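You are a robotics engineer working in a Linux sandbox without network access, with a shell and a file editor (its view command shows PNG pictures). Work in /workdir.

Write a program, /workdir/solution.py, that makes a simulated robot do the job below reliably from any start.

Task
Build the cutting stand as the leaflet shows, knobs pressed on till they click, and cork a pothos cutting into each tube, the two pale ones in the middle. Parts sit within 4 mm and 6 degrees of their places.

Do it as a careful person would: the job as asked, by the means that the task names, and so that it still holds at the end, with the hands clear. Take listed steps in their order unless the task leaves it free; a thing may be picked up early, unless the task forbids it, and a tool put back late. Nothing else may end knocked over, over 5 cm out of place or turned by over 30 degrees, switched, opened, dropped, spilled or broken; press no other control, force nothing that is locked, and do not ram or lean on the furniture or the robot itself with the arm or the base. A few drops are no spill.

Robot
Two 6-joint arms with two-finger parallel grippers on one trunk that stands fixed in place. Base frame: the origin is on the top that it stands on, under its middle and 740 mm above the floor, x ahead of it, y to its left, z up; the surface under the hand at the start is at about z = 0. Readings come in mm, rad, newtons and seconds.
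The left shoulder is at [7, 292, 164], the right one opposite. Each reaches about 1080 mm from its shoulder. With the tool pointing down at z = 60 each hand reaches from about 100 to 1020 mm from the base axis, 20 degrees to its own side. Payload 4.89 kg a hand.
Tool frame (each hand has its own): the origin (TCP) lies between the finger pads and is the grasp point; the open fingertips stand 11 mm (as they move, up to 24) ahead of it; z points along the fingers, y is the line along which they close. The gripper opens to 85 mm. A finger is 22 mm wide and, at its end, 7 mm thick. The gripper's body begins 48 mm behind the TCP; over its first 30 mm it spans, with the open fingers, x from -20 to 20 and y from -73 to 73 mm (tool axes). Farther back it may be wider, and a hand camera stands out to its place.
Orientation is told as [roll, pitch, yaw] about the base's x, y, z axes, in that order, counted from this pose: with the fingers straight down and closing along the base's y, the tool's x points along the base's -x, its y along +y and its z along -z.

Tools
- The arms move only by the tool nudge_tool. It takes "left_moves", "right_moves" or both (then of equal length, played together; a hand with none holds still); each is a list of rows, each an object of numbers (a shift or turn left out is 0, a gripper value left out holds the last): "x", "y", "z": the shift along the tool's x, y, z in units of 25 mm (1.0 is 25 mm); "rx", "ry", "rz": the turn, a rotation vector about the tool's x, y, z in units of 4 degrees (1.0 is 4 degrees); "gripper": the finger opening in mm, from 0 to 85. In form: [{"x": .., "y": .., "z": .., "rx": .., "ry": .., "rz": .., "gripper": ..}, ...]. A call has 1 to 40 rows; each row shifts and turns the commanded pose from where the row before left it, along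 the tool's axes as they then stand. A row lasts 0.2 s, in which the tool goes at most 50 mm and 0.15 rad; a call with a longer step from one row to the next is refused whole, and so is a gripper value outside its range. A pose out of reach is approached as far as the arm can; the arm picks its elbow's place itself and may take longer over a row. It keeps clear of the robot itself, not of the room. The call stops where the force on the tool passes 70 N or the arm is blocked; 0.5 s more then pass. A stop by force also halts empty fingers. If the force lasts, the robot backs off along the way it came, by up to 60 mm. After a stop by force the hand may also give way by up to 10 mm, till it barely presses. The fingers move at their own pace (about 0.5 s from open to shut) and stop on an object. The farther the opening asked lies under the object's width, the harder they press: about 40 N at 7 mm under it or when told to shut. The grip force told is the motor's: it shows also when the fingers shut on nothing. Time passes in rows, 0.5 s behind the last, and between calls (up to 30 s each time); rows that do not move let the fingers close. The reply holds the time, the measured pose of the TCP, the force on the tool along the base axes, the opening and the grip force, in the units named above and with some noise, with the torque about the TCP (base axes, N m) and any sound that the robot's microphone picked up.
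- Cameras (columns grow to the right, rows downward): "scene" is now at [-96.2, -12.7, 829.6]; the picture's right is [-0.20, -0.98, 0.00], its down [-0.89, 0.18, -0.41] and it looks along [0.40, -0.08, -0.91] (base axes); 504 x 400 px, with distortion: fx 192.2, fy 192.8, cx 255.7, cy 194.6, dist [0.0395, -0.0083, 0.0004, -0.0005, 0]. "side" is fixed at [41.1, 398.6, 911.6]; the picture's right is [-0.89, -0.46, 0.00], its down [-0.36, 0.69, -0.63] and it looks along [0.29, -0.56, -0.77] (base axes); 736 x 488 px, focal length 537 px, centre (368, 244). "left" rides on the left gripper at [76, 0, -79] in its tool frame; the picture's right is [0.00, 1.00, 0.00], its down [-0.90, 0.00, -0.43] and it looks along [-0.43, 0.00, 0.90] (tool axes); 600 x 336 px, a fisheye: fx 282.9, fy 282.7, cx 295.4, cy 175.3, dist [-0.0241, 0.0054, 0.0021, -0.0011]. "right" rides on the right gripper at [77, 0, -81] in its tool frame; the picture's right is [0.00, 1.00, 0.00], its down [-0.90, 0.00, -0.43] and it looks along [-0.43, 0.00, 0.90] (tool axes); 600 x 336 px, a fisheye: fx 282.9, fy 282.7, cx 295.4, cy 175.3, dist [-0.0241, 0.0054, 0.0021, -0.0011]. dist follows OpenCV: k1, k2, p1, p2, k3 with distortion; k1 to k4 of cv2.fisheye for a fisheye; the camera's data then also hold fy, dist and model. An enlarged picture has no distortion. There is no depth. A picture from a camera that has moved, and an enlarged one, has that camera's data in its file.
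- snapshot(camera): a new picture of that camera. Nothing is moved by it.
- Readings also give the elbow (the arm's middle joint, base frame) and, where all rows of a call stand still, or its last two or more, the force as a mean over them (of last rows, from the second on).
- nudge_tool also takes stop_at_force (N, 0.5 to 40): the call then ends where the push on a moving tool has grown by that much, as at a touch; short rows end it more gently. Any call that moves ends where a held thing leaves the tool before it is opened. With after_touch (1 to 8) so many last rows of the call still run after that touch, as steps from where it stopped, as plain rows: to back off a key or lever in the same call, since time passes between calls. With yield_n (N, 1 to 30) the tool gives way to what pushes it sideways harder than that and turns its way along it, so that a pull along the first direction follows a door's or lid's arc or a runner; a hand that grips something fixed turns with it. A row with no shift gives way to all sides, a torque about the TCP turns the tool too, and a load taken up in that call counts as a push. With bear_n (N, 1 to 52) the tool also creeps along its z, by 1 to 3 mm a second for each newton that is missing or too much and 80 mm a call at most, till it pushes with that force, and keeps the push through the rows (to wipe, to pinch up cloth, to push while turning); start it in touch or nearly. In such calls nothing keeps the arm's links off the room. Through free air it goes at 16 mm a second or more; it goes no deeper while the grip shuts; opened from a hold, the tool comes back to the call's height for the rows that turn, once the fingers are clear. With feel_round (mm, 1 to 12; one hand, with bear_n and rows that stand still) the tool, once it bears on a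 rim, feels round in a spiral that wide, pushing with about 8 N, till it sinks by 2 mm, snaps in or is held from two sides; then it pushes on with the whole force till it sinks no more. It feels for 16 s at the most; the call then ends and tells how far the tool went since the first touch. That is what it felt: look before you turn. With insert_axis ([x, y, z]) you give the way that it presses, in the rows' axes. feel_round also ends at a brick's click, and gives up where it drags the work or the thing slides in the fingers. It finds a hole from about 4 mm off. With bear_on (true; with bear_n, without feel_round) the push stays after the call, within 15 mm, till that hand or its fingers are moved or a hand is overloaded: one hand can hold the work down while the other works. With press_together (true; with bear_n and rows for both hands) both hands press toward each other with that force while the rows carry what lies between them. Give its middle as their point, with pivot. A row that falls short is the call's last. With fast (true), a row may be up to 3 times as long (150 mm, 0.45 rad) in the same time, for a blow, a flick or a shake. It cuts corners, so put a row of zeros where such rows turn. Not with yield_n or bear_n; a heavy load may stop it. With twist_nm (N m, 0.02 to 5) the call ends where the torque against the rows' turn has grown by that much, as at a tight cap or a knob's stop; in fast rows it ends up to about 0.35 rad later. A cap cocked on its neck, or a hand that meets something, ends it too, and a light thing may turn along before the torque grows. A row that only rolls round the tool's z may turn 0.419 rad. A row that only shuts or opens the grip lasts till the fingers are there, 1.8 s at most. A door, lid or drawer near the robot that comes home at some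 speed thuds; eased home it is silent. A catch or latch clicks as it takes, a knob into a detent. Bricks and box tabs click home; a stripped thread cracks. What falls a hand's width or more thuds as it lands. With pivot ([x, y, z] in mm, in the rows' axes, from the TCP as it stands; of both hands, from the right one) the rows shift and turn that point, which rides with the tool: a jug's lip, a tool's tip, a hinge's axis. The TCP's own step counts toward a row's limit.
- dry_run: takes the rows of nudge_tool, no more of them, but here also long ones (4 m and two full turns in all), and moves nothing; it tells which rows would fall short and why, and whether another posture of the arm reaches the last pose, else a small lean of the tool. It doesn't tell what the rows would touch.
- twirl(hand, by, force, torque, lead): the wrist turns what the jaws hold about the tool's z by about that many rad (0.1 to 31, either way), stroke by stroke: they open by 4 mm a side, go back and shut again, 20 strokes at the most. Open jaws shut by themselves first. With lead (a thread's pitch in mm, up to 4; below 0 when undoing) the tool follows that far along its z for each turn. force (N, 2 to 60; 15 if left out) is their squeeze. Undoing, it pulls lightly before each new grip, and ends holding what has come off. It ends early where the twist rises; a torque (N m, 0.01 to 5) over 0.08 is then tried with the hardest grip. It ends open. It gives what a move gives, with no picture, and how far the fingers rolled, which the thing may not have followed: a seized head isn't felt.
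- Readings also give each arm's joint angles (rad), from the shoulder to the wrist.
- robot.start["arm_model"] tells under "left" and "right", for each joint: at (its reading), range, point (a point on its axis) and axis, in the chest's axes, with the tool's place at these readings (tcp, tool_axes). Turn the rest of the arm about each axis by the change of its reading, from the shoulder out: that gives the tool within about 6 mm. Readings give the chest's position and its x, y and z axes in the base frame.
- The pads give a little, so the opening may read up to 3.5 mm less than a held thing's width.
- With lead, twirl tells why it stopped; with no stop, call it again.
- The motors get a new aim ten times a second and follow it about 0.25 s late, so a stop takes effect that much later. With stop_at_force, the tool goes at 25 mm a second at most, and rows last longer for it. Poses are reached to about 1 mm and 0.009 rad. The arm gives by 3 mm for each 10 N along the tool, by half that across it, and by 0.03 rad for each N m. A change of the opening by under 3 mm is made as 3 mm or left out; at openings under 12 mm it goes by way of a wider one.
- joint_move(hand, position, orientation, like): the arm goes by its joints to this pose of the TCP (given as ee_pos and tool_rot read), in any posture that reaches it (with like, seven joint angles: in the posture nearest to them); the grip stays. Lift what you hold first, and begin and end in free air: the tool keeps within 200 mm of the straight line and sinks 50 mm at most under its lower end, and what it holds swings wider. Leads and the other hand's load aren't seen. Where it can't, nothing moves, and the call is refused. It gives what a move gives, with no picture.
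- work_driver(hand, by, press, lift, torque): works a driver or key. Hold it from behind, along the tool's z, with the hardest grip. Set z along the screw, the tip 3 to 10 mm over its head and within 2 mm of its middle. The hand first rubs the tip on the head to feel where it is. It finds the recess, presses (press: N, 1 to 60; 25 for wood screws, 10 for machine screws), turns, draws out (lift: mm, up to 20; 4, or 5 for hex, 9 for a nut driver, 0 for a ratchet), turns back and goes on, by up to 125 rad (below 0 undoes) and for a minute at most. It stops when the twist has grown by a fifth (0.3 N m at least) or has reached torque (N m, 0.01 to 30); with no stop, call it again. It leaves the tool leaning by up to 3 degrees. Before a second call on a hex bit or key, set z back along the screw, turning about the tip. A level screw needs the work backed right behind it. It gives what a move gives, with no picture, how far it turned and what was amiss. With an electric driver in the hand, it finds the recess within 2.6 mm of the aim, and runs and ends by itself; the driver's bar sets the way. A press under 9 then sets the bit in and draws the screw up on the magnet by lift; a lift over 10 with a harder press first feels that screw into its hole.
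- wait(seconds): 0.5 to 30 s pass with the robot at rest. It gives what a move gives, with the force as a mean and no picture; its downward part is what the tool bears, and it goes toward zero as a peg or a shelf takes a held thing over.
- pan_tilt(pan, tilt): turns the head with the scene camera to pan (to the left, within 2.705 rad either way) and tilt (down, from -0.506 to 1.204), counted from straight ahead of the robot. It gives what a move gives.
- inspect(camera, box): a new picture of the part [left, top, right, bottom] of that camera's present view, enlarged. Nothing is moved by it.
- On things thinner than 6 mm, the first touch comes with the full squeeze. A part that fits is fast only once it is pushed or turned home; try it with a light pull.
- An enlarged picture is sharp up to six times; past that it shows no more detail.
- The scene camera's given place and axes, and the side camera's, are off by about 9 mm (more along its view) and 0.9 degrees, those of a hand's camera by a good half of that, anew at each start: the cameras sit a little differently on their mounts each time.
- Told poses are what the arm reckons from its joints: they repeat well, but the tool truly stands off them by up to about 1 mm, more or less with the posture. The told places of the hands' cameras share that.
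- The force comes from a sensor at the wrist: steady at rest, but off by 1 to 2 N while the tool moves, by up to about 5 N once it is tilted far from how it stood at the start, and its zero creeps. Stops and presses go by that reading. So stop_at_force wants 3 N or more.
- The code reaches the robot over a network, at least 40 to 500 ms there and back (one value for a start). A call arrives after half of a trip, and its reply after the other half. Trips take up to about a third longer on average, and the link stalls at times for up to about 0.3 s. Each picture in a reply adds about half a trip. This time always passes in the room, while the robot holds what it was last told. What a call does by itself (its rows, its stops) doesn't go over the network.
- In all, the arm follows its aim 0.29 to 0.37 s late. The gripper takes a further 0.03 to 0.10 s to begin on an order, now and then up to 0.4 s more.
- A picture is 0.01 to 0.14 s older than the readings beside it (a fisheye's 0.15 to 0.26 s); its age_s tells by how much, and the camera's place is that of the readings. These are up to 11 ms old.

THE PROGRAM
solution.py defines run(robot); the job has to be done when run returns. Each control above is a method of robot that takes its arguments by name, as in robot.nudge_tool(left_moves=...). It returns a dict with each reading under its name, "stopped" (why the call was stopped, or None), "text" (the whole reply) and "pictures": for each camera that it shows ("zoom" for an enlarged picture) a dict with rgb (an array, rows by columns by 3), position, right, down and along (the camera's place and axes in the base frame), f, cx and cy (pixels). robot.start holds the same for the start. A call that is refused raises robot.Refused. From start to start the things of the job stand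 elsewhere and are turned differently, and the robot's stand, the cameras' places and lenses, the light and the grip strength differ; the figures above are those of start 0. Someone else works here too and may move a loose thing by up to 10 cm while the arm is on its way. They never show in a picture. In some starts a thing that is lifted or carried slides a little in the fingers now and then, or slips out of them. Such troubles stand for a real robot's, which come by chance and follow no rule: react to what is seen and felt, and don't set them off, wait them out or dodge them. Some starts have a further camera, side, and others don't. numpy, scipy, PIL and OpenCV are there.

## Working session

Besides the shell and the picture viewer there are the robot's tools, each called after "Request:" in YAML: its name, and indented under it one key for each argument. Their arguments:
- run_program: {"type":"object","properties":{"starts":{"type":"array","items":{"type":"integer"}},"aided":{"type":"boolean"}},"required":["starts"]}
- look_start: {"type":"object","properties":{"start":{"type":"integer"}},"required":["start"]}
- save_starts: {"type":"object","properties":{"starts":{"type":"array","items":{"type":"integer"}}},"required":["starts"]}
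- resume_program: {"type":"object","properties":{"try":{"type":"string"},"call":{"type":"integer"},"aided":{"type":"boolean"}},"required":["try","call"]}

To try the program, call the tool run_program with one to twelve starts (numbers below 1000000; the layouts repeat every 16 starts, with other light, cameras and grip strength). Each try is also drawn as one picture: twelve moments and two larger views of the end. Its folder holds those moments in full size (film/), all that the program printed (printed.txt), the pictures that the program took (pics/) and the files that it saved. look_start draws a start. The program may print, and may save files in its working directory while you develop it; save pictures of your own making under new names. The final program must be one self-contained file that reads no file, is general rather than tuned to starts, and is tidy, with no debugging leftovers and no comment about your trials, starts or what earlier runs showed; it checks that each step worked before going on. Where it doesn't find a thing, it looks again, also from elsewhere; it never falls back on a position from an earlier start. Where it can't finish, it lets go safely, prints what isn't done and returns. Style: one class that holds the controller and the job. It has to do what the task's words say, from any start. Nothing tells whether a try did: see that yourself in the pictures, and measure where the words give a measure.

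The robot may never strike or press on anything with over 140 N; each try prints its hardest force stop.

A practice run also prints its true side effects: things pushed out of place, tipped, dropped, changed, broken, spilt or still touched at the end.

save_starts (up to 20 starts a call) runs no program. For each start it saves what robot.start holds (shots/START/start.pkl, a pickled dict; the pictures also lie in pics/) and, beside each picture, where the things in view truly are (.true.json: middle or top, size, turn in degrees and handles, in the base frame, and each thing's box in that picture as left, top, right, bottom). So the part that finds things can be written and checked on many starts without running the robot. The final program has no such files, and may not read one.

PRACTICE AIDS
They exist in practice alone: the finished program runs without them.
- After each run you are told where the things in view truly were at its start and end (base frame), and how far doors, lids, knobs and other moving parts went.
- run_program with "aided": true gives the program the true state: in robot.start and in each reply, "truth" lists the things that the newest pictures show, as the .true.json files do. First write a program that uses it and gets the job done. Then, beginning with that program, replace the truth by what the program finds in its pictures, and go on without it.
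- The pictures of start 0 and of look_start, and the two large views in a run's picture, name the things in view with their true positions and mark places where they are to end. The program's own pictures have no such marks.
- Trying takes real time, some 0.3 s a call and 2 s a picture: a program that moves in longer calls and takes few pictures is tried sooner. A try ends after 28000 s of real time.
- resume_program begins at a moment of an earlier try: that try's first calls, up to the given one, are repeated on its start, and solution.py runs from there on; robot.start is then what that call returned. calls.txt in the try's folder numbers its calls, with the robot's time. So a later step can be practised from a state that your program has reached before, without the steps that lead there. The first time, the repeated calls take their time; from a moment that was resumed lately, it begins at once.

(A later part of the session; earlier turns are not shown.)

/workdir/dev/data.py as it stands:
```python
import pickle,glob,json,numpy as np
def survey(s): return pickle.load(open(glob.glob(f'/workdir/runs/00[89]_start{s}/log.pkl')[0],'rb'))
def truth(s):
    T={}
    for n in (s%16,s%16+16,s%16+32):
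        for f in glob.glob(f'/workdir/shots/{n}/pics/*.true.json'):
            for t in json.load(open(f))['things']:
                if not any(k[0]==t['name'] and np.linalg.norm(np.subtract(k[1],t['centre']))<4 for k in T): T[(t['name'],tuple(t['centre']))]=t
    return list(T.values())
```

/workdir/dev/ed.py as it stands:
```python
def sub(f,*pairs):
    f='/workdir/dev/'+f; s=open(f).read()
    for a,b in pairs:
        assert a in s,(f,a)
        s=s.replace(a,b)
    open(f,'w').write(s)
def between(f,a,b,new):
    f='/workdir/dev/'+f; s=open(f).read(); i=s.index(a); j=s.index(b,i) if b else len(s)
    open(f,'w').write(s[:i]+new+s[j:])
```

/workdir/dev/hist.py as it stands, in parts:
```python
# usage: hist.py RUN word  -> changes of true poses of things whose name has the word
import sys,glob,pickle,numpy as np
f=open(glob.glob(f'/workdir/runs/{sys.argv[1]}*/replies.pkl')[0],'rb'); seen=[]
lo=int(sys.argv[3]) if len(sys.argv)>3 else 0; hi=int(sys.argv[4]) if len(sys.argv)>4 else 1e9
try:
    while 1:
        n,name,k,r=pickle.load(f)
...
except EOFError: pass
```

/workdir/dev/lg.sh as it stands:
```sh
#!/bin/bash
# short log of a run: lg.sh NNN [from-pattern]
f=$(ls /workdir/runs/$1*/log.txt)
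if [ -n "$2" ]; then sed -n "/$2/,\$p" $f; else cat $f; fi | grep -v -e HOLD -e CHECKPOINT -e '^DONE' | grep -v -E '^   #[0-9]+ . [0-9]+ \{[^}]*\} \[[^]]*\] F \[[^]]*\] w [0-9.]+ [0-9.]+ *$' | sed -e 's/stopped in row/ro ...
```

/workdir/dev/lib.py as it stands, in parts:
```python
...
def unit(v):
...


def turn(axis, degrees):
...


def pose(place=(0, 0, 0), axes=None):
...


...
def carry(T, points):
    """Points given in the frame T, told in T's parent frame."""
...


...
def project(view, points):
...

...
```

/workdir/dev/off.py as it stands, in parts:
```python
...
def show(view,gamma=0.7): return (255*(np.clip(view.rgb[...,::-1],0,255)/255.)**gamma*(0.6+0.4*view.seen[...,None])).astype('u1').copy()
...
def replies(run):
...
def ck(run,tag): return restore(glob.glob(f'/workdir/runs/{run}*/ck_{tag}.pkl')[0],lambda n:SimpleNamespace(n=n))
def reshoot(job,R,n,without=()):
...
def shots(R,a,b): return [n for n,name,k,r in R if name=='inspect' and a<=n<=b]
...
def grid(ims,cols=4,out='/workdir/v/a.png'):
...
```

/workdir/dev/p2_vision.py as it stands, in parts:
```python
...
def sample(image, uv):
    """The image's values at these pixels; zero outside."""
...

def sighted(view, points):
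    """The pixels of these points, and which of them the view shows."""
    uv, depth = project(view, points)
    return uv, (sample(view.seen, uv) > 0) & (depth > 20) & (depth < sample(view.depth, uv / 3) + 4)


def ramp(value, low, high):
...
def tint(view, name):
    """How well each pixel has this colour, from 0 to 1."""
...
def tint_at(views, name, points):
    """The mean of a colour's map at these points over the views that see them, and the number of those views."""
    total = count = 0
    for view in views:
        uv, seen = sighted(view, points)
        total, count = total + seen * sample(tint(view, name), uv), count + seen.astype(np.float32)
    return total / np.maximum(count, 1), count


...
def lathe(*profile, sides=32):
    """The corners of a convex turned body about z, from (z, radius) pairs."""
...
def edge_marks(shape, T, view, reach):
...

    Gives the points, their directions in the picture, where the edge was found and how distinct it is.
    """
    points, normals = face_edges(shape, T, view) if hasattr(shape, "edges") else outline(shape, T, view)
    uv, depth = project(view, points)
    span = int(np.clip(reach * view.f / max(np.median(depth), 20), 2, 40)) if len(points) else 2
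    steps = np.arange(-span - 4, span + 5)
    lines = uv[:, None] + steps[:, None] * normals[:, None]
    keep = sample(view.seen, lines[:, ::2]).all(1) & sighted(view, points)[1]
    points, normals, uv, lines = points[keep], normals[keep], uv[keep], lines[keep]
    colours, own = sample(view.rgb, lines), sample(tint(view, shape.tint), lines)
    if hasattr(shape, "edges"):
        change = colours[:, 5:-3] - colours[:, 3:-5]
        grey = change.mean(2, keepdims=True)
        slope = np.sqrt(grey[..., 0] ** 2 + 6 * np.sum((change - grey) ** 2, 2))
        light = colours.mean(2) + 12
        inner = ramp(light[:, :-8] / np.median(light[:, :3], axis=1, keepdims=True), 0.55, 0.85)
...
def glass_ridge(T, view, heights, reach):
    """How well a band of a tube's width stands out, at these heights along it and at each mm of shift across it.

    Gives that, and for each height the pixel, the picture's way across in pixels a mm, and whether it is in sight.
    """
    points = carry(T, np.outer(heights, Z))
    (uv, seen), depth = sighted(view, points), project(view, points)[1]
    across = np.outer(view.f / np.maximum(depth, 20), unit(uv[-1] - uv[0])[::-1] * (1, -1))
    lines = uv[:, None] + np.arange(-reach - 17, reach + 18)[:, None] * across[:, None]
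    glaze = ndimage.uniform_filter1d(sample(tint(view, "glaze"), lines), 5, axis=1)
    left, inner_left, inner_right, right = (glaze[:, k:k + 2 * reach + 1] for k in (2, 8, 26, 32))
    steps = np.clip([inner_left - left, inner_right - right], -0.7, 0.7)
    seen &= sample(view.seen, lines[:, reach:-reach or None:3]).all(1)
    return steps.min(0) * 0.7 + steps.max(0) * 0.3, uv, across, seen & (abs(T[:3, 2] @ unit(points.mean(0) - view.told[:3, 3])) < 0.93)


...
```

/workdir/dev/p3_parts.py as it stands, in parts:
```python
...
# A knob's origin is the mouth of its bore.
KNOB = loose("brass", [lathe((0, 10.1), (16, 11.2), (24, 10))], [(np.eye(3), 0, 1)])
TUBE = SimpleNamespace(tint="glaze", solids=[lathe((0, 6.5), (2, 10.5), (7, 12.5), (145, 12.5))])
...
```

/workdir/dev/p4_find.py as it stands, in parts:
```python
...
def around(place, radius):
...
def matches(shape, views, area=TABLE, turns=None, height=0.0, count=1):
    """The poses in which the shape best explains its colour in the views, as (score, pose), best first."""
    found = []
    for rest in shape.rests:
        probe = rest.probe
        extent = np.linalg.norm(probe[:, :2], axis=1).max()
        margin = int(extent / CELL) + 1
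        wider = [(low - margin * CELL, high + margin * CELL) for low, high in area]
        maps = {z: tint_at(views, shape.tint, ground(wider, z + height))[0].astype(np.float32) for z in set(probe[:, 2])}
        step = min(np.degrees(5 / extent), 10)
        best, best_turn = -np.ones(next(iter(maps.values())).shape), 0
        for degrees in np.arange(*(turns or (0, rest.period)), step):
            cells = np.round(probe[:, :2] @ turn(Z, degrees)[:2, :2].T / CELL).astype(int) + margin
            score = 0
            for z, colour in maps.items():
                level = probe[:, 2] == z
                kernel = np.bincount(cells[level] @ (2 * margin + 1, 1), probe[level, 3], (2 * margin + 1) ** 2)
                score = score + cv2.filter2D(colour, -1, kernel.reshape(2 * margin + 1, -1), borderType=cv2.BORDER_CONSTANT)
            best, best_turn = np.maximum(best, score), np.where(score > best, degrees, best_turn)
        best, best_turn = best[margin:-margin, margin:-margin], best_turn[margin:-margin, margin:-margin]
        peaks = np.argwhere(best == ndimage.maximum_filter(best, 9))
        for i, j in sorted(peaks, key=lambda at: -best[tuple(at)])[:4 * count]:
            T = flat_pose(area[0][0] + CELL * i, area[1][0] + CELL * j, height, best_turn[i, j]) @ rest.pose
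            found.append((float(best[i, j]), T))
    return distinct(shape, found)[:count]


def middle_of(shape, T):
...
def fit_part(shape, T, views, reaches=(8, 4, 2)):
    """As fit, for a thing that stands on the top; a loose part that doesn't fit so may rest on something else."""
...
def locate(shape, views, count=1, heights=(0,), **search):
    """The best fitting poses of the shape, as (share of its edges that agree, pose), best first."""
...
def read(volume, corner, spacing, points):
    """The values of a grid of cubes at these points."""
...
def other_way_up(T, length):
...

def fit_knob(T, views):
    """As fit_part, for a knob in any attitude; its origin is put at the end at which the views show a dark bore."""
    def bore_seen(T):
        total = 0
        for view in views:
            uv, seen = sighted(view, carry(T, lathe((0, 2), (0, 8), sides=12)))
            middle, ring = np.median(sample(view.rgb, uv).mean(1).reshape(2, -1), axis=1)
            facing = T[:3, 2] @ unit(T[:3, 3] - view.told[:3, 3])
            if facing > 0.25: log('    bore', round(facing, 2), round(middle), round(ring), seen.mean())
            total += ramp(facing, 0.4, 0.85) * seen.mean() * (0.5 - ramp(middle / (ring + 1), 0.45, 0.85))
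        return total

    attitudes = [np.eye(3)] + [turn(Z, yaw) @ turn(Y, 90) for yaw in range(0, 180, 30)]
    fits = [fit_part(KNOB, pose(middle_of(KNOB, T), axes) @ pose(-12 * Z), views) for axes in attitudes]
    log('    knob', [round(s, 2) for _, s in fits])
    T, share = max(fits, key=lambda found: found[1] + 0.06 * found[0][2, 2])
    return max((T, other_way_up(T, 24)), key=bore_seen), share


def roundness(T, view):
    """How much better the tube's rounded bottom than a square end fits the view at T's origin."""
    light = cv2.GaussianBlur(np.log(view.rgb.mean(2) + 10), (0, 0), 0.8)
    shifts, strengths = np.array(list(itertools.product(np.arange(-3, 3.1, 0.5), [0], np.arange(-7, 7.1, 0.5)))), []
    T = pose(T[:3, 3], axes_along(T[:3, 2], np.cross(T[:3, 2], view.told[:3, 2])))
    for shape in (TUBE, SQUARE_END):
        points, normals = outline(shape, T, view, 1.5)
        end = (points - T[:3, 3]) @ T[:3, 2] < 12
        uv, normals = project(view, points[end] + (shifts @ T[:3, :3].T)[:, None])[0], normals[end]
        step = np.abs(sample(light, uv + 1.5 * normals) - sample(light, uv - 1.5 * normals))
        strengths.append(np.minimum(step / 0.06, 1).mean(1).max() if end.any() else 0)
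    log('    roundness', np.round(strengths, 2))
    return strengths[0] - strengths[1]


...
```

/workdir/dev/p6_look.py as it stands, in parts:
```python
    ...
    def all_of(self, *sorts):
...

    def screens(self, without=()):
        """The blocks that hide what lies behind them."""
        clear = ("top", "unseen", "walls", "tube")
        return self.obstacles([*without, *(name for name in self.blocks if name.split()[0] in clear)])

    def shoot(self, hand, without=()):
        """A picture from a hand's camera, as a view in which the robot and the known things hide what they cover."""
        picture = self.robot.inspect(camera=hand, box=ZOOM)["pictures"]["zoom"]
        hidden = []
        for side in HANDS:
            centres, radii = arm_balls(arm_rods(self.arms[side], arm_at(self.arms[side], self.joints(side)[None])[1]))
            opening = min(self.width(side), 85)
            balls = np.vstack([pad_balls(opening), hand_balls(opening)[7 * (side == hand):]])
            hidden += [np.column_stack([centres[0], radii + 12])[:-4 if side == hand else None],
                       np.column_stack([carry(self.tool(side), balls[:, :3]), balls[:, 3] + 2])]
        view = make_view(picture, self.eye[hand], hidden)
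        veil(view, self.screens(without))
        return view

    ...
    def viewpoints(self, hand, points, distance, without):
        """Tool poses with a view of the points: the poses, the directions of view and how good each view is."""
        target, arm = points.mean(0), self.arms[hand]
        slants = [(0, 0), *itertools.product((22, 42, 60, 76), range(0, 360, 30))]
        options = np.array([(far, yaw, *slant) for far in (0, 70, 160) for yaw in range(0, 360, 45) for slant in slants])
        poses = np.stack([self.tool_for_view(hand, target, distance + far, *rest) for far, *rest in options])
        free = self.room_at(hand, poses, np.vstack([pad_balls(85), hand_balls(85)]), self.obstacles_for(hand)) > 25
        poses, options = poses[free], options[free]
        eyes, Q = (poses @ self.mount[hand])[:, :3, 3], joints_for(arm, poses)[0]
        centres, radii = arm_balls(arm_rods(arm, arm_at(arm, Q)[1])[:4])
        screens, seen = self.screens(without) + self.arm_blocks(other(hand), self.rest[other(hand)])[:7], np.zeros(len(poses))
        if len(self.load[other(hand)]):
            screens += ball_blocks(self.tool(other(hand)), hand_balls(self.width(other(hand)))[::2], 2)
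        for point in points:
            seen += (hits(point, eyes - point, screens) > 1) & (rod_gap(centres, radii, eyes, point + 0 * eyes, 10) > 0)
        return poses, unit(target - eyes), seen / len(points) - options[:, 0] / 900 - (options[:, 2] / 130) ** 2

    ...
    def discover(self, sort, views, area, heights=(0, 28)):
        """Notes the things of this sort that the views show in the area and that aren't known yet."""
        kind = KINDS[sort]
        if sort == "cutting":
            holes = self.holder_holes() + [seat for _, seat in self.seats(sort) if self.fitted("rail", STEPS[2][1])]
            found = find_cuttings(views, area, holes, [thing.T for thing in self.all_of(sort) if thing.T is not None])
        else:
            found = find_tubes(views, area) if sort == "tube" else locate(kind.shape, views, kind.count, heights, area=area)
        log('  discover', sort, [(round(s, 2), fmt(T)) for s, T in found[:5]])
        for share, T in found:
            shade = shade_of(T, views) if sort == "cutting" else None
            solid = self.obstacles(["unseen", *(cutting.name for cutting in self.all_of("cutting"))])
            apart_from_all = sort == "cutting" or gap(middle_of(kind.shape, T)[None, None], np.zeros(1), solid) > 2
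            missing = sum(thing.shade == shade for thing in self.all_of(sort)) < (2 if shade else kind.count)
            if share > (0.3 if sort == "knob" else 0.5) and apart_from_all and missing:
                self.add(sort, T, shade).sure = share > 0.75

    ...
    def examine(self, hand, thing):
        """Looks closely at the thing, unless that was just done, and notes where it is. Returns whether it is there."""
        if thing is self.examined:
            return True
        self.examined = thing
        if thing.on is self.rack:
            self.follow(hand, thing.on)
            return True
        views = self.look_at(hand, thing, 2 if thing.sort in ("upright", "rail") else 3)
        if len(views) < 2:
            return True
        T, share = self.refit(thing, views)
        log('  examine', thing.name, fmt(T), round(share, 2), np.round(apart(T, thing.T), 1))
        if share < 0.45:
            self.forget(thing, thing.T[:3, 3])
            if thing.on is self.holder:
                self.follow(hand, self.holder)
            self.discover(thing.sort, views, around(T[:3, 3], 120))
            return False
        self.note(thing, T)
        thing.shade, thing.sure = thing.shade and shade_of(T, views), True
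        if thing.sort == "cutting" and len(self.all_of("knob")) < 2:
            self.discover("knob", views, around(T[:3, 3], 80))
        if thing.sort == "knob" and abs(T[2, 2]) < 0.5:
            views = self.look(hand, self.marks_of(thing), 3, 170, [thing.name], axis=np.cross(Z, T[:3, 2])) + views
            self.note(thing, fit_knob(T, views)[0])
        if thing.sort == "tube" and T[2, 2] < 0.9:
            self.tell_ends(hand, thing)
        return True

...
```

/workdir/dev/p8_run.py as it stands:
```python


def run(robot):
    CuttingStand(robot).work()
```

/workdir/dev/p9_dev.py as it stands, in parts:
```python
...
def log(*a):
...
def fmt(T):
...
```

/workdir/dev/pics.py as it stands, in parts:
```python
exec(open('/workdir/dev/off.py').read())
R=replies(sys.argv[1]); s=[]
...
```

```bash
cd /workdir; W=200 dev/lg.sh 030 | grep -v -e corked | head -150; python3 dev/hist.py 030 knob
```

```text
  * holder 0  (287.0 -238.7 0.0|z 0.00 0.00 1.00|yaw 168.6) 
  * rack 1  (423.1 335.0 0.0|z 0.00 0.00 1.00|yaw 2.5) 
  * plinth 2  (358.6 37.5 0.0|z 0.00 0.00 1.00|yaw 87.6) 
  * rail 7  (251.4 51.2 0.0|z 0.00 0.00 1.00|yaw 93.8) 
  * upright 8  (352.2 -117.4 28.0|z 0.00 0.00 1.00|yaw -92.4) plinth 2
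  * knob 10  (35.0 122.4 0.0|z 0.00 0.00 1.00|yaw 0.0) 
  * knob 11  (182.9 265.5 12.0|z 0.82 -0.57 -0.00|yaw 145.5) 
  * cutting 12 pale (435.3 -385.9 12.7|z 0.23 -0.97 0.09|yaw 103.6) 
  * cutting 13 dark (172.8 16.6 13.8|z -0.60 0.80 0.10|yaw -53.1) 
  * cutting 14 dark (5.1 -149.1 12.7|z 0.91 0.41 0.10|yaw -155.6) 
  * cutting 15 pale (252.0 -230.5 101.4|z 0.00 0.00 1.00|yaw 5.2) holder 0
STEP 0
STEP 1
  search upright [ 342. -175.   18.]
  discover upright [(0.71, '(424.8 -15.4 9.0|z -0.00 1.00 0.00|yaw 90.3)'), (0.48, '(424.8 -23.4 37.0|z -0.03 1.00 0.00|yaw 91.6)'), (0.37, '(231.5 -226.8 18.0|z -0.97 0.25 0.00|yaw -104.4)'), (0.32, 
  examine upright 21 (424.1 -16.8 9.0|z 0.01 1.00 0.00|yaw 89.3) 0.8 [1.6 1. ]
ASIDE upright 21 False
RAKE upright 21 3.27
  reach upright 21 left w 13 13 tilt 90 (424.6 25.7 46.3|z 0.00 0.00 -1.00|yaw 180.0) score 3.27 [25. -0.  0.]
  in place 1.0
   #106 l 6 {'stop_at_force': 5} [423.9, 27.0, 42.6] F [-0.1, -0.3, 0.4] w 12.9 0.0 row 5 (left hand): FORCE
  examine upright 21 (448.0 -18.0 9.0|z 0.02 1.00 0.00|yaw 88.9) 0.91 [2.1 0.3]
  reach upright 21 left w 36 45.0 tilt 60 (449.4 59.0 28.1|z -0.01 -0.50 -0.87|yaw -91.1) score 2.94 [ 0.  0. 60.]
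  in place 0.97
  track plinth 2 1.0 [-0.03 -0.2   0.07]
   #123 l 15 {'stop_at_force': 8} [364.3, 173.0, 104.8] F [-0.7, 0.7, -0.2] w 35.9 37.3 row 13 (left hand): FORCE
  left to go 0.0
  seated upright 21 1 0.85 [ 0.5  0.7 -0.2 -0.6  0.3  0.2]
STEP 2
  examine rail 7 (251.5 51.0 0.0|z 0.00 0.00 1.00|yaw 93.7) 1.0 [0.3 0. ]
  reach rail 7 right w 46 68 tilt 0 (251.5 51.0 24.3|z 0.00 0.00 -1.00|yaw -86.3) score 3.75 [ 0.  0. 60.]
  in place 0.94
  track plinth 2 -1.0 [0. 0. 0.]
   #141 r 20 {'stop_at_force': 8} [357.2, 39.8, 151.1] F [0.1, -0.6, 0.9] w 46.0 37.2 row 13 (right hand): FORCE
  left to go 13.4
   #142 r 2 {'bear_n': 10, 'feel_round': 5, 'insert_axis': [0.01199971200207359, 8.673617379884035e-19, 0.9999280008639957]} [358.5, 41.3, 137.2] F [-0.6, -0.3, 1.4] w 46.0 37.0 the right tool went si
   #143 r 5 {'stop_at_force': 8} [358.5, 41.4, 137.2] F [0.0, 0.0, 0.6] w 46.0 37.3 row 4 (right hand): FORCE
  left to go -0.5
  seated rail 7 1 0.89 [-0.6  1.   0.6 -0.1 -0.2 -0.1]
STEP 3
    knob [0.73, 0.49, 0.3, 0.3, 0.38, 0.37, 0.5]
    bore 1.0 244 175 1.0
    bore 0.45 73 137 1.0
    bore 0.46 121 133 1.0
  examine knob 10 (35.4 122.0 -0.0|z 0.00 0.00 1.00|yaw 0.0) 0.73 [0.5 0. ]
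  reach knob 10 left w 24 46 tilt 0 (35.4 122.0 30.0|z 0.00 0.00 -1.00|yaw -30.0) score 4.0 [ 0.  0. 60.]
  in place 0.68
  CHAOS knob 10 4 13
  FORGET knob 10 [ 352. -117.    0.]
    knob [0.77, 0.35, 0.25, 0.47, 0.54, 0.46, 0.5]
    bore 1.0 237 150 1.0
    bore 0.44 102 118 1.0
    bore 0.7 75 116 1.0
  examine knob 11 (190.6 259.7 0.0|z 0.00 0.00 1.00|yaw -0.0) 0.77 [15.4 95. ]
  reach knob 11 left w 24 46 tilt 20 (194.1 256.2 32.6|z -0.24 0.24 -0.94|yaw -45.0) score 3.78 [ 0.  0. 60.]
  in place 0.66
  track rail 7 0.85 [-0.09  0.1  -0.11]
   #180 l 12 {'stop_at_force': 8} [353.6, -122.1, 161.3] F [-0.6, 1.0, 1.9] w 24.2 37.3 row 9 (left hand): FORCE
  left to go 1.8
   #184 l 8 {'stop_at_force': 4} [352.2, -117.7, 175.2] F [-0.7, 0.5, 0.9] w 12.9 0.3 row 8 (left hand): FORCE
  touch 0.4
   #185 l 12 {'stop_at_force': 40} [352.6, -117.7, 174.1] F [-1.1, 0.3, 3.8] w 12.9 0.3 heard: snap / row 12 (left hand): FORCE
   #187 l 4 {'stop_at_force': 4} [351.6, -117.6, 174.4] F [0.5, 0.1, 0.4] w 12.9 0.3 row 4 (left hand): FORCE
  pressed -0.4
STEP 4
  search knob [ 342. -175.   18.]
  discover knob [(0.18, '(155.5 27.7 28.0|z 0.00 0.00 1.00|yaw -0.2)')]
  search knob [462.  32.  18.]
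  discover knob []
  search knob [ 181. -325.   18.]
  discover knob []
  search knob [155.  87.  18.]
  discover knob [(1.0, '(134.5 53.0 2.0|z 0.00 0.00 1.00|yaw 0.0)'), (0.21, '(129.4 68.0 28.0|z 0.00 0.00 1.00|yaw -0.0)'), (0.11, '(184.7 36.2 28.0|z 0.00 0.00 1.00|yaw 0.0)')]
    knob [1.0, 0.92, 1.0, 0.67, 0.85, 0.75, 0.5]
    bore 0.92 40 209 0.0
    bore 0.72 36 90 0.0
    bore 0.71 25 97 0.0
  examine knob 25 (133.9 53.0 2.0|z 0.00 0.00 1.00|yaw -0.0) 1.0 [0.6 0.1]
  examine cutting 13 (181.9 19.4 12.6|z -0.38 0.92 0.10|yaw -52.7) 0.92 [ 9.6 14.1]
ASIDE cutting 13 True
  reach cutting 13 right w 27 49 tilt 90 (179.3 25.5 26.7|z -0.04 0.10 -0.99|yaw -67.2) score 1.9 [ 0.  0. 60.]
  in place 0.98
  set down cutting 13 (210.0 40.0 17.0|z 0.00 0.99 0.12|yaw -90.0)
    knob [0.45, 0.27, 0.31, 0.28, 0.29, 0.45, 0.27]
    bore 1.0 258 260 1.0
    bore 0.45 75 150 1.0
    bore 0.45 70 118 1.0
  examine knob 25 (133.6 53.4 2.0|z 0.00 0.00 1.00|yaw 0.0) 0.45 [0.5 0.1]
  reach knob 25 right w 24 46 tilt 0 (133.6 53.4 32.0|z 0.00 0.00 -1.00|yaw 165.0) score 4.0 [ 0.  0. 60.]
  in place 0.72
  CHAOS knob 25 4 10
  FORGET knob 25 [365. 192.   0.]
  search knob [305. 218.  18.]
  discover knob [(0.18, '(221.0 125.4 28.0|z 0.00 0.00 1.00|yaw -0.0)'), (0.18, '(187.3 131.2 28.0|z 0.00 0.00 1.00|yaw 0.1)')]
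  search knob [428. 129.  18.]
  discover knob [(0.13, '(230.2 117.0 28.0|z 0.00 0.00 1.00|yaw 0.0)'), (0.04, '(233.5 121.1 0.0|z 0.00 0.00 1.00|yaw -0.0)')]
  search knob [189.  82.  18.]
  discover knob [(0.1, '(221.4 125.0 28.0|z 0.00 0.00 1.00|yaw 0.0)')]
  search knob [-29. 468.  18.]
  discover knob []
  search knob [538. 410.  18.]
  discover knob []
  search knob [ -10. -501.   18.]
  discover knob []
  search knob [717. -76.  18.]
  discover knob []
  search knob [614. 486.  18.]
  discover knob []
  search knob [ 675. -532.   18.]
  discover knob []
  search knob [  61. -126.   18.]
  discover knob []
  search knob [709.  50.  18.]
  discover knob []
  search knob [ 439. -440.   18.]
  discover knob [(0.27, '(258.8 -243.3 28.0|z 0.00 0.00 1.00|yaw -0.0)'), (0.04, '(287.1 -254.8 28.0|z 0.00 0.00 1.00|yaw 0.0)')]
  search knob [163. 434.  18.]
  discover knob []
  search knob [ 349. -175.   18.]
  discover knob []
real 527
92 brass knob [191, 260, 12] yaw -50 tilt 0
92 brass knob [36, 123, 12] yaw 33 tilt 0
160 brass knob [35, 123, 72] yaw 34 tilt 0
161 brass knob [134, 54, 12] yaw 136 tilt 180
176 brass knob [191, 260, 72] yaw -50 tilt 0
177 brass knob [353, -117, 162] yaw -82 tilt 0
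179 brass knob [353, -117, 152] yaw -82 tilt 0
180 brass knob [353, -117, 141] yaw -82 tilt 0
255 brass knob [134, 53, 71] yaw 136 tilt 179
256 brass knob [213, 118, 12] yaw 129 tilt 90
```

```bash
cd /workdir && cat > /tmp/b.py <<'EOF'
exec(open('/workdir/dev/off.py').read())
ims=[]
R=replies('030'); job=ck('030','s3')
for rng,P in (((200,254),(134,54,12)),((256,280),(213,118,12))):
    for n in shots(R,*rng):
        v=reshoot(job,R,n); uv,d=project(v,np.array(P,float)); s=int(32*v.f/d); u,w=np.round(uv).astype(int)
        im=np.pad(show(v,0.8),((300,300),(300,300),(0,0)))
        if 0<u<600 and 0<w<600 and 0<s<300: 
            c=cv2.resize(im[300+w-s:300+w+s,300+u-s:300+u+s],(230,230)); cv2.putText(c,str(n),(5,20),0,.6,(0,0,255),2); ims.append(c)
print(len(ims)); grid(ims[:28],7)
EOF
python3 /tmp/b.py
```

```text
27
```

View /workdir/v/a.png

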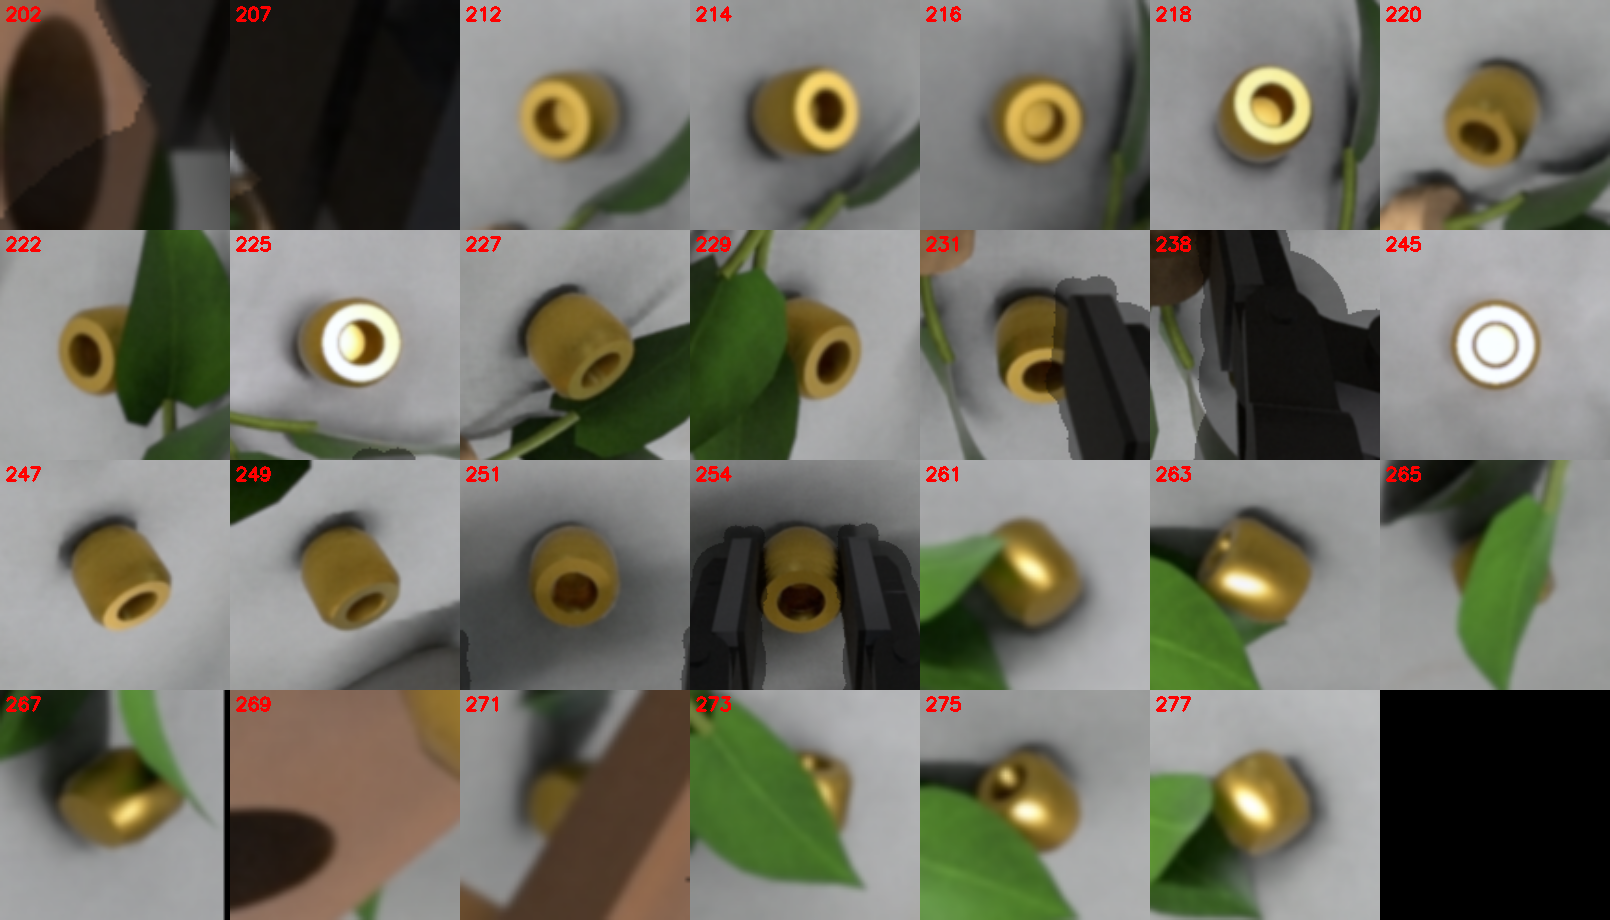

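```bash
cd /workdir && cat > /tmp/e.py <<'EOF'
exec(open('/workdir/dev/ed.py').read())
sub('p2_vision.py',('''def sighted(view, points):
    """The pixels of these points, and which of them the view shows."""
    uv, depth = project(view, points)
    return uv, (sample(view.seen, uv) > 0) & (depth > 20) & (depth < sample(view.depth, uv / 3) + 4)
''','''def sighted(view, points, colour="green"):
    """The pixels of these points, and which of them the view shows; leaves hide what has another colour."""
    uv, depth = project(view, points)
    seen = (sample(view.seen, uv) > 0) & (depth > 20) & (depth < sample(view.depth, uv / 3) + 4)
    return uv, seen if colour in ("green", "stem", "cork") else seen & (sample(tint(view, "stem"), uv) < 0.6)
'''),('''        uv, seen = sighted(view, points)
        total, count''','''        uv, seen = sighted(view, points, name)
        total, count'''),('.all(1) & sighted(view, points)[1]','.all(1) & sighted(view, points, shape.tint)[1]'),
('(uv, seen), depth = sighted(view, points), project(view, points)[1]','(uv, seen), depth = sighted(view, points, "glaze"), project(view, points)[1]'),
('''.astype(np.float32)
    return view.maps[name]''','''.astype(np.float32)
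        if name == "brass":
            view.maps[name] = np.maximum(view.maps[name], ramp(view.rgb[..., :2].min(2), 215, 240))
    return view.maps[name]'''))
sub('p3_parts.py',('lathe((0, 10.1), (16, 11.2), (24, 10))','lathe((0, 10), (14, 11.4), (23, 10))'))
between('p4_find.py','def fit_knob(','def roundness(','''def bore_seen(T, views):
    """How surely the views show the rim of a knob's bore at T's origin; below zero if they show a plain face."""
    total = 0
    for view in views:
        uv, seen = sighted(view, carry(T, lathe(*((0, r) for r in (3, 3.8, 4.6, 5.4, 7, 7.8)), sides=16)), "brass")
        light = np.log(sample(view.rgb, uv).mean(1) + 10).reshape(6, 16)
        rim = np.median(light[4:].min(0) - light[:4].min(0))
        facing = T[:3, 2] @ unit(T[:3, 3] - view.told[:3, 3])
        if facing > 0.25: log('    bore', round(facing, 2), round(rim, 2), round(seen.mean(), 2))
        total += ramp(facing, 0.25, 0.6) * ramp(seen.mean(), 0.6, 1) * (ramp(rim, 0, 0.24) - 0.5)
    return total


def fit_knob(T, views):
    """As fit_part, for a knob in any attitude."""
    attitudes = [np.eye(3)] + [turn(Z, yaw) @ turn(Y, 90) for yaw in range(0, 180, 30)]
    fits = [fit_part(KNOB, pose(middle_of(KNOB, T), axes) @ pose(-11.5 * Z), views) for axes in attitudes]
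    log('    knob', [round(s, 2) for _, s in fits])
    T, share = max(fits, key=lambda found: found[1] + 0.06 * found[0][2, 2])
    return max((T, other_way_up(T, 23)), key=lambda T: bore_seen(T, views)), share


''')
between('p6_look.py','    def screens(','    def shoot(','''    def screens(self, without=(), leaves=False):
        """The blocks that hide what lies behind them."""
        return [b for name, blocks in self.blocks.items() if name not in without
                and name.split()[0] not in ("top", "unseen", "walls", "tube")
                for b in (blocks[:-1] if name.startswith("cutting") and not leaves else blocks)]

''')
sub('p6_look.py',('screens, seen = self.screens(without) + self','screens, seen = self.screens(without, True) + self'),('if share < 0.45:','if share < (0.35 if thing.sort == "knob" else 0.45):'),
('(0.3 if sort == "knob" else 0.5)','(0.25 if sort == "knob" else 0.5)'))
EOF
python3 /tmp/e.py && dev/build.sh && cat > /tmp/b.py <<'EOF'
exec(open('/workdir/dev/off.py').read())
R=replies('030'); job=ck('030','s3')
for t in job.all_of('cutting'): job.blocks[t.name]=[]
V=lambda *ns:[reshoot(job,R,n,['knob 10','knob 11']) for n in ns]
for ns,P in (((212,214,216),(134,54,0)),((218,220,222),(134,54,0)),((245,247,249),(134,54,0)),((261,263,265),(213,118,0)),((273,275,277),(213,118,0)),((261,263,265,267,269,271),(213,118,0))):
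    v=V(*ns); print(ns,[(round(s,2),fmt(T)) for s,T in locate(KNOB,v,2,(0,28),area=around(P,150))[:3]]); T,s=fit_knob(pose(P),v); print('  ->',fmt(T),round(s,2))
for ns,P in (((149,151,153),(35,122,0)),((165,167,169),(191,260,0))):
    ns=shots(R,ns[0]-3,ns[-1]+1)[-3:]; T,s=fit_knob(pose(P),V(*ns)); print(ns,'  ->',fmt(T),round(s,2))
EOF
python3 /tmp/b.py | cut -c1-250
```

```text
(212, 214, 216) [(0.87, '(134.1 53.5 0.0|z 0.00 0.00 1.00|yaw 0.0)'), (0.26, '(130.0 64.6 28.0|z 0.00 0.00 1.00|yaw 0.0)'), (0.21, '(134.8 36.7 28.0|z 0.00 0.00 1.00|yaw 0.1)')]
    knob [0.99, 0.76, 0.67, 0.68, 0.76, 0.74, 0.68]
    bore 0.9 1.02 1.0
    bore 0.79 1.68 1.0
    bore 0.96 0.71 1.0
  -> (134.1 53.6 23.0|z 0.00 -0.00 -1.00|yaw 0.0) 0.99
(218, 220, 222) [(0.83, '(133.5 53.2 0.0|z 0.00 0.00 1.00|yaw -0.1)'), (0.2, '(149.7 77.9 28.0|z 0.00 0.00 1.00|yaw 0.0)'), (0.11, '(108.6 67.7 28.0|z 0.00 0.00 1.00|yaw -0.0)')]
    knob [0.96, 0.53, 0.53, 0.64, 0.56, 0.47, 0.61]
    bore 0.92 1.61 0.99
    bore 0.73 1.12 1.0
    bore 0.72 1.37 1.0
  -> (133.6 53.5 23.0|z -0.00 -0.00 -1.00|yaw -0.1) 0.96
(245, 247, 249) [(0.79, '(133.5 53.6 0.0|z 0.00 0.00 1.00|yaw 0.0)'), (0.11, '(185.3 79.2 28.0|z 0.00 0.00 1.00|yaw 0.1)'), (0.08, '(160.0 2.5 28.0|z 0.00 0.00 1.00|yaw -0.5)')]
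    knob [0.79, 0.46, 0.52, 0.4, 0.42, 0.54, 0.42]
    bore 1.0 0.58 1.0
    bore 0.46 1.28 1.0
    bore 0.46 0.76 1.0
  -> (133.5 53.6 23.0|z -0.00 -0.00 -1.00|yaw -0.0) 0.79
(261, 263, 265) [(0.49, '(212.6 115.3 0.0|z 0.00 0.00 1.00|yaw 0.1)'), (0.18, '(221.4 125.6 28.0|z 0.00 0.00 1.00|yaw -0.0)'), (0.13, '(187.0 131.1 28.0|z 0.00 0.00 1.00|yaw -0.0)')]
    knob [0.69, 0.44, 0.74, 0.67, 0.72, 0.63, 0.56]
    bore 0.91 -0.13 0.59
    bore 0.6 -0.03 0.78
    bore 0.6 0.02 0.0
  -> (212.2 116.1 0.0|z 0.00 0.00 1.00|yaw 0.1) 0.69
(273, 275, 277) [(0.72, '(211.8 115.4 0.0|z 0.00 0.00 1.00|yaw 0.0)'), (0.17, '(208.8 134.1 28.0|z 0.00 0.00 1.00|yaw -0.0)'), (0.09, '(177.7 111.4 28.0|z 0.00 0.00 1.00|yaw -0.0)')]
    knob [0.8, 0.7, 0.85, 0.82, 0.79, 0.91, 0.8]
    bore 0.32 0.0 0.0
    bore 0.52 0.05 1.0
  -> (218.8 104.0 11.5|z -0.51 0.86 0.00|yaw 120.7) 0.91
(261, 263, 265, 267, 269, 271) [(0.53, '(212.1 115.6 0.0|z 0.00 0.00 1.00|yaw 0.1)'), (0.1, '(187.0 131.1 28.0|z 0.00 0.00 1.00|yaw -0.0)'), (0.1, '(231.9 116.1 28.0|z 0.00 0.00 1.00|yaw 0.0)')]
    knob [0.73, 0.49, 0.75, 0.7, 0.65, 0.66, 0.61]
    bore 0.91 -0.12 0.58
    bore 0.6 -0.02 0.77
    bore 0.6 0.02 0.0
    bore 0.81 0.05 0.62
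    bore 0.43 0.0 0.0
    bore 0.48 -0.0 0.0
  -> (212.1 115.9 0.0|z 0.00 0.00 1.00|yaw 0.1) 0.73
    knob [0.75, 0.51, 0.34, 0.42, 0.4, 0.4, 0.53]
    bore 1.0 -0.21 1.0
    bore 0.45 0.11 1.0
    bore 0.46 -0.0 1.0
[149, 151, 153]   -> (35.4 122.0 0.0|z 0.00 0.00 1.00|yaw -0.1) 0.75
    knob [0.78, 0.4, 0.28, 0.44, 0.54, 0.44, 0.48]
    bore 1.0 -0.23 1.0
    bore 0.45 0.08 1.0
    bore 0.71 0.11 1.0
[165, 167, 169]   -> (190.6 259.7 0.0|z 0.00 0.00 1.00|yaw 0.1) 0.78
```

```bash
cd /workdir; wc -l dev/p*.py; cat dev/script.py; cat dev/script_full.py; cat dev/build.sh
```

```text
   321 dev/p1_geom.py
   350 dev/p2_vision.py
   173 dev/p3_parts.py
   277 dev/p4_find.py
   172 dev/p5_motion.py
   284 dev/p6_look.py
   477 dev/p7_job.py
     4 dev/p8_run.py
    75 dev/p9_dev.py
     6 dev/pics.py
    14 dev/prep.py
  2153 total
job=restore('/workdir/runs/029_start5/ck_s0.pkl',lambda n:Rec(robot,n))
chaos(job,dict(upright=[None,0.9],rail=[0.3],knob=[0.5,None,0.8],tube=[0.5,None,0.8,None,0.3],cutting=[None,0.7]))
go_on(job,1)
CuttingStand(Rec(robot,0)).work()
#!/bin/bash
cd /workdir/dev; cat p[1-7]_*.py > lib.py
if [ "$1" = final ]; then cat lib.py p8_run.py > ../solution.py; else cat lib.py p9_dev.py > ../solution.py; fi
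python3 -c "compile(open('/workdir/solution.py').read(),'s','exec')"
```

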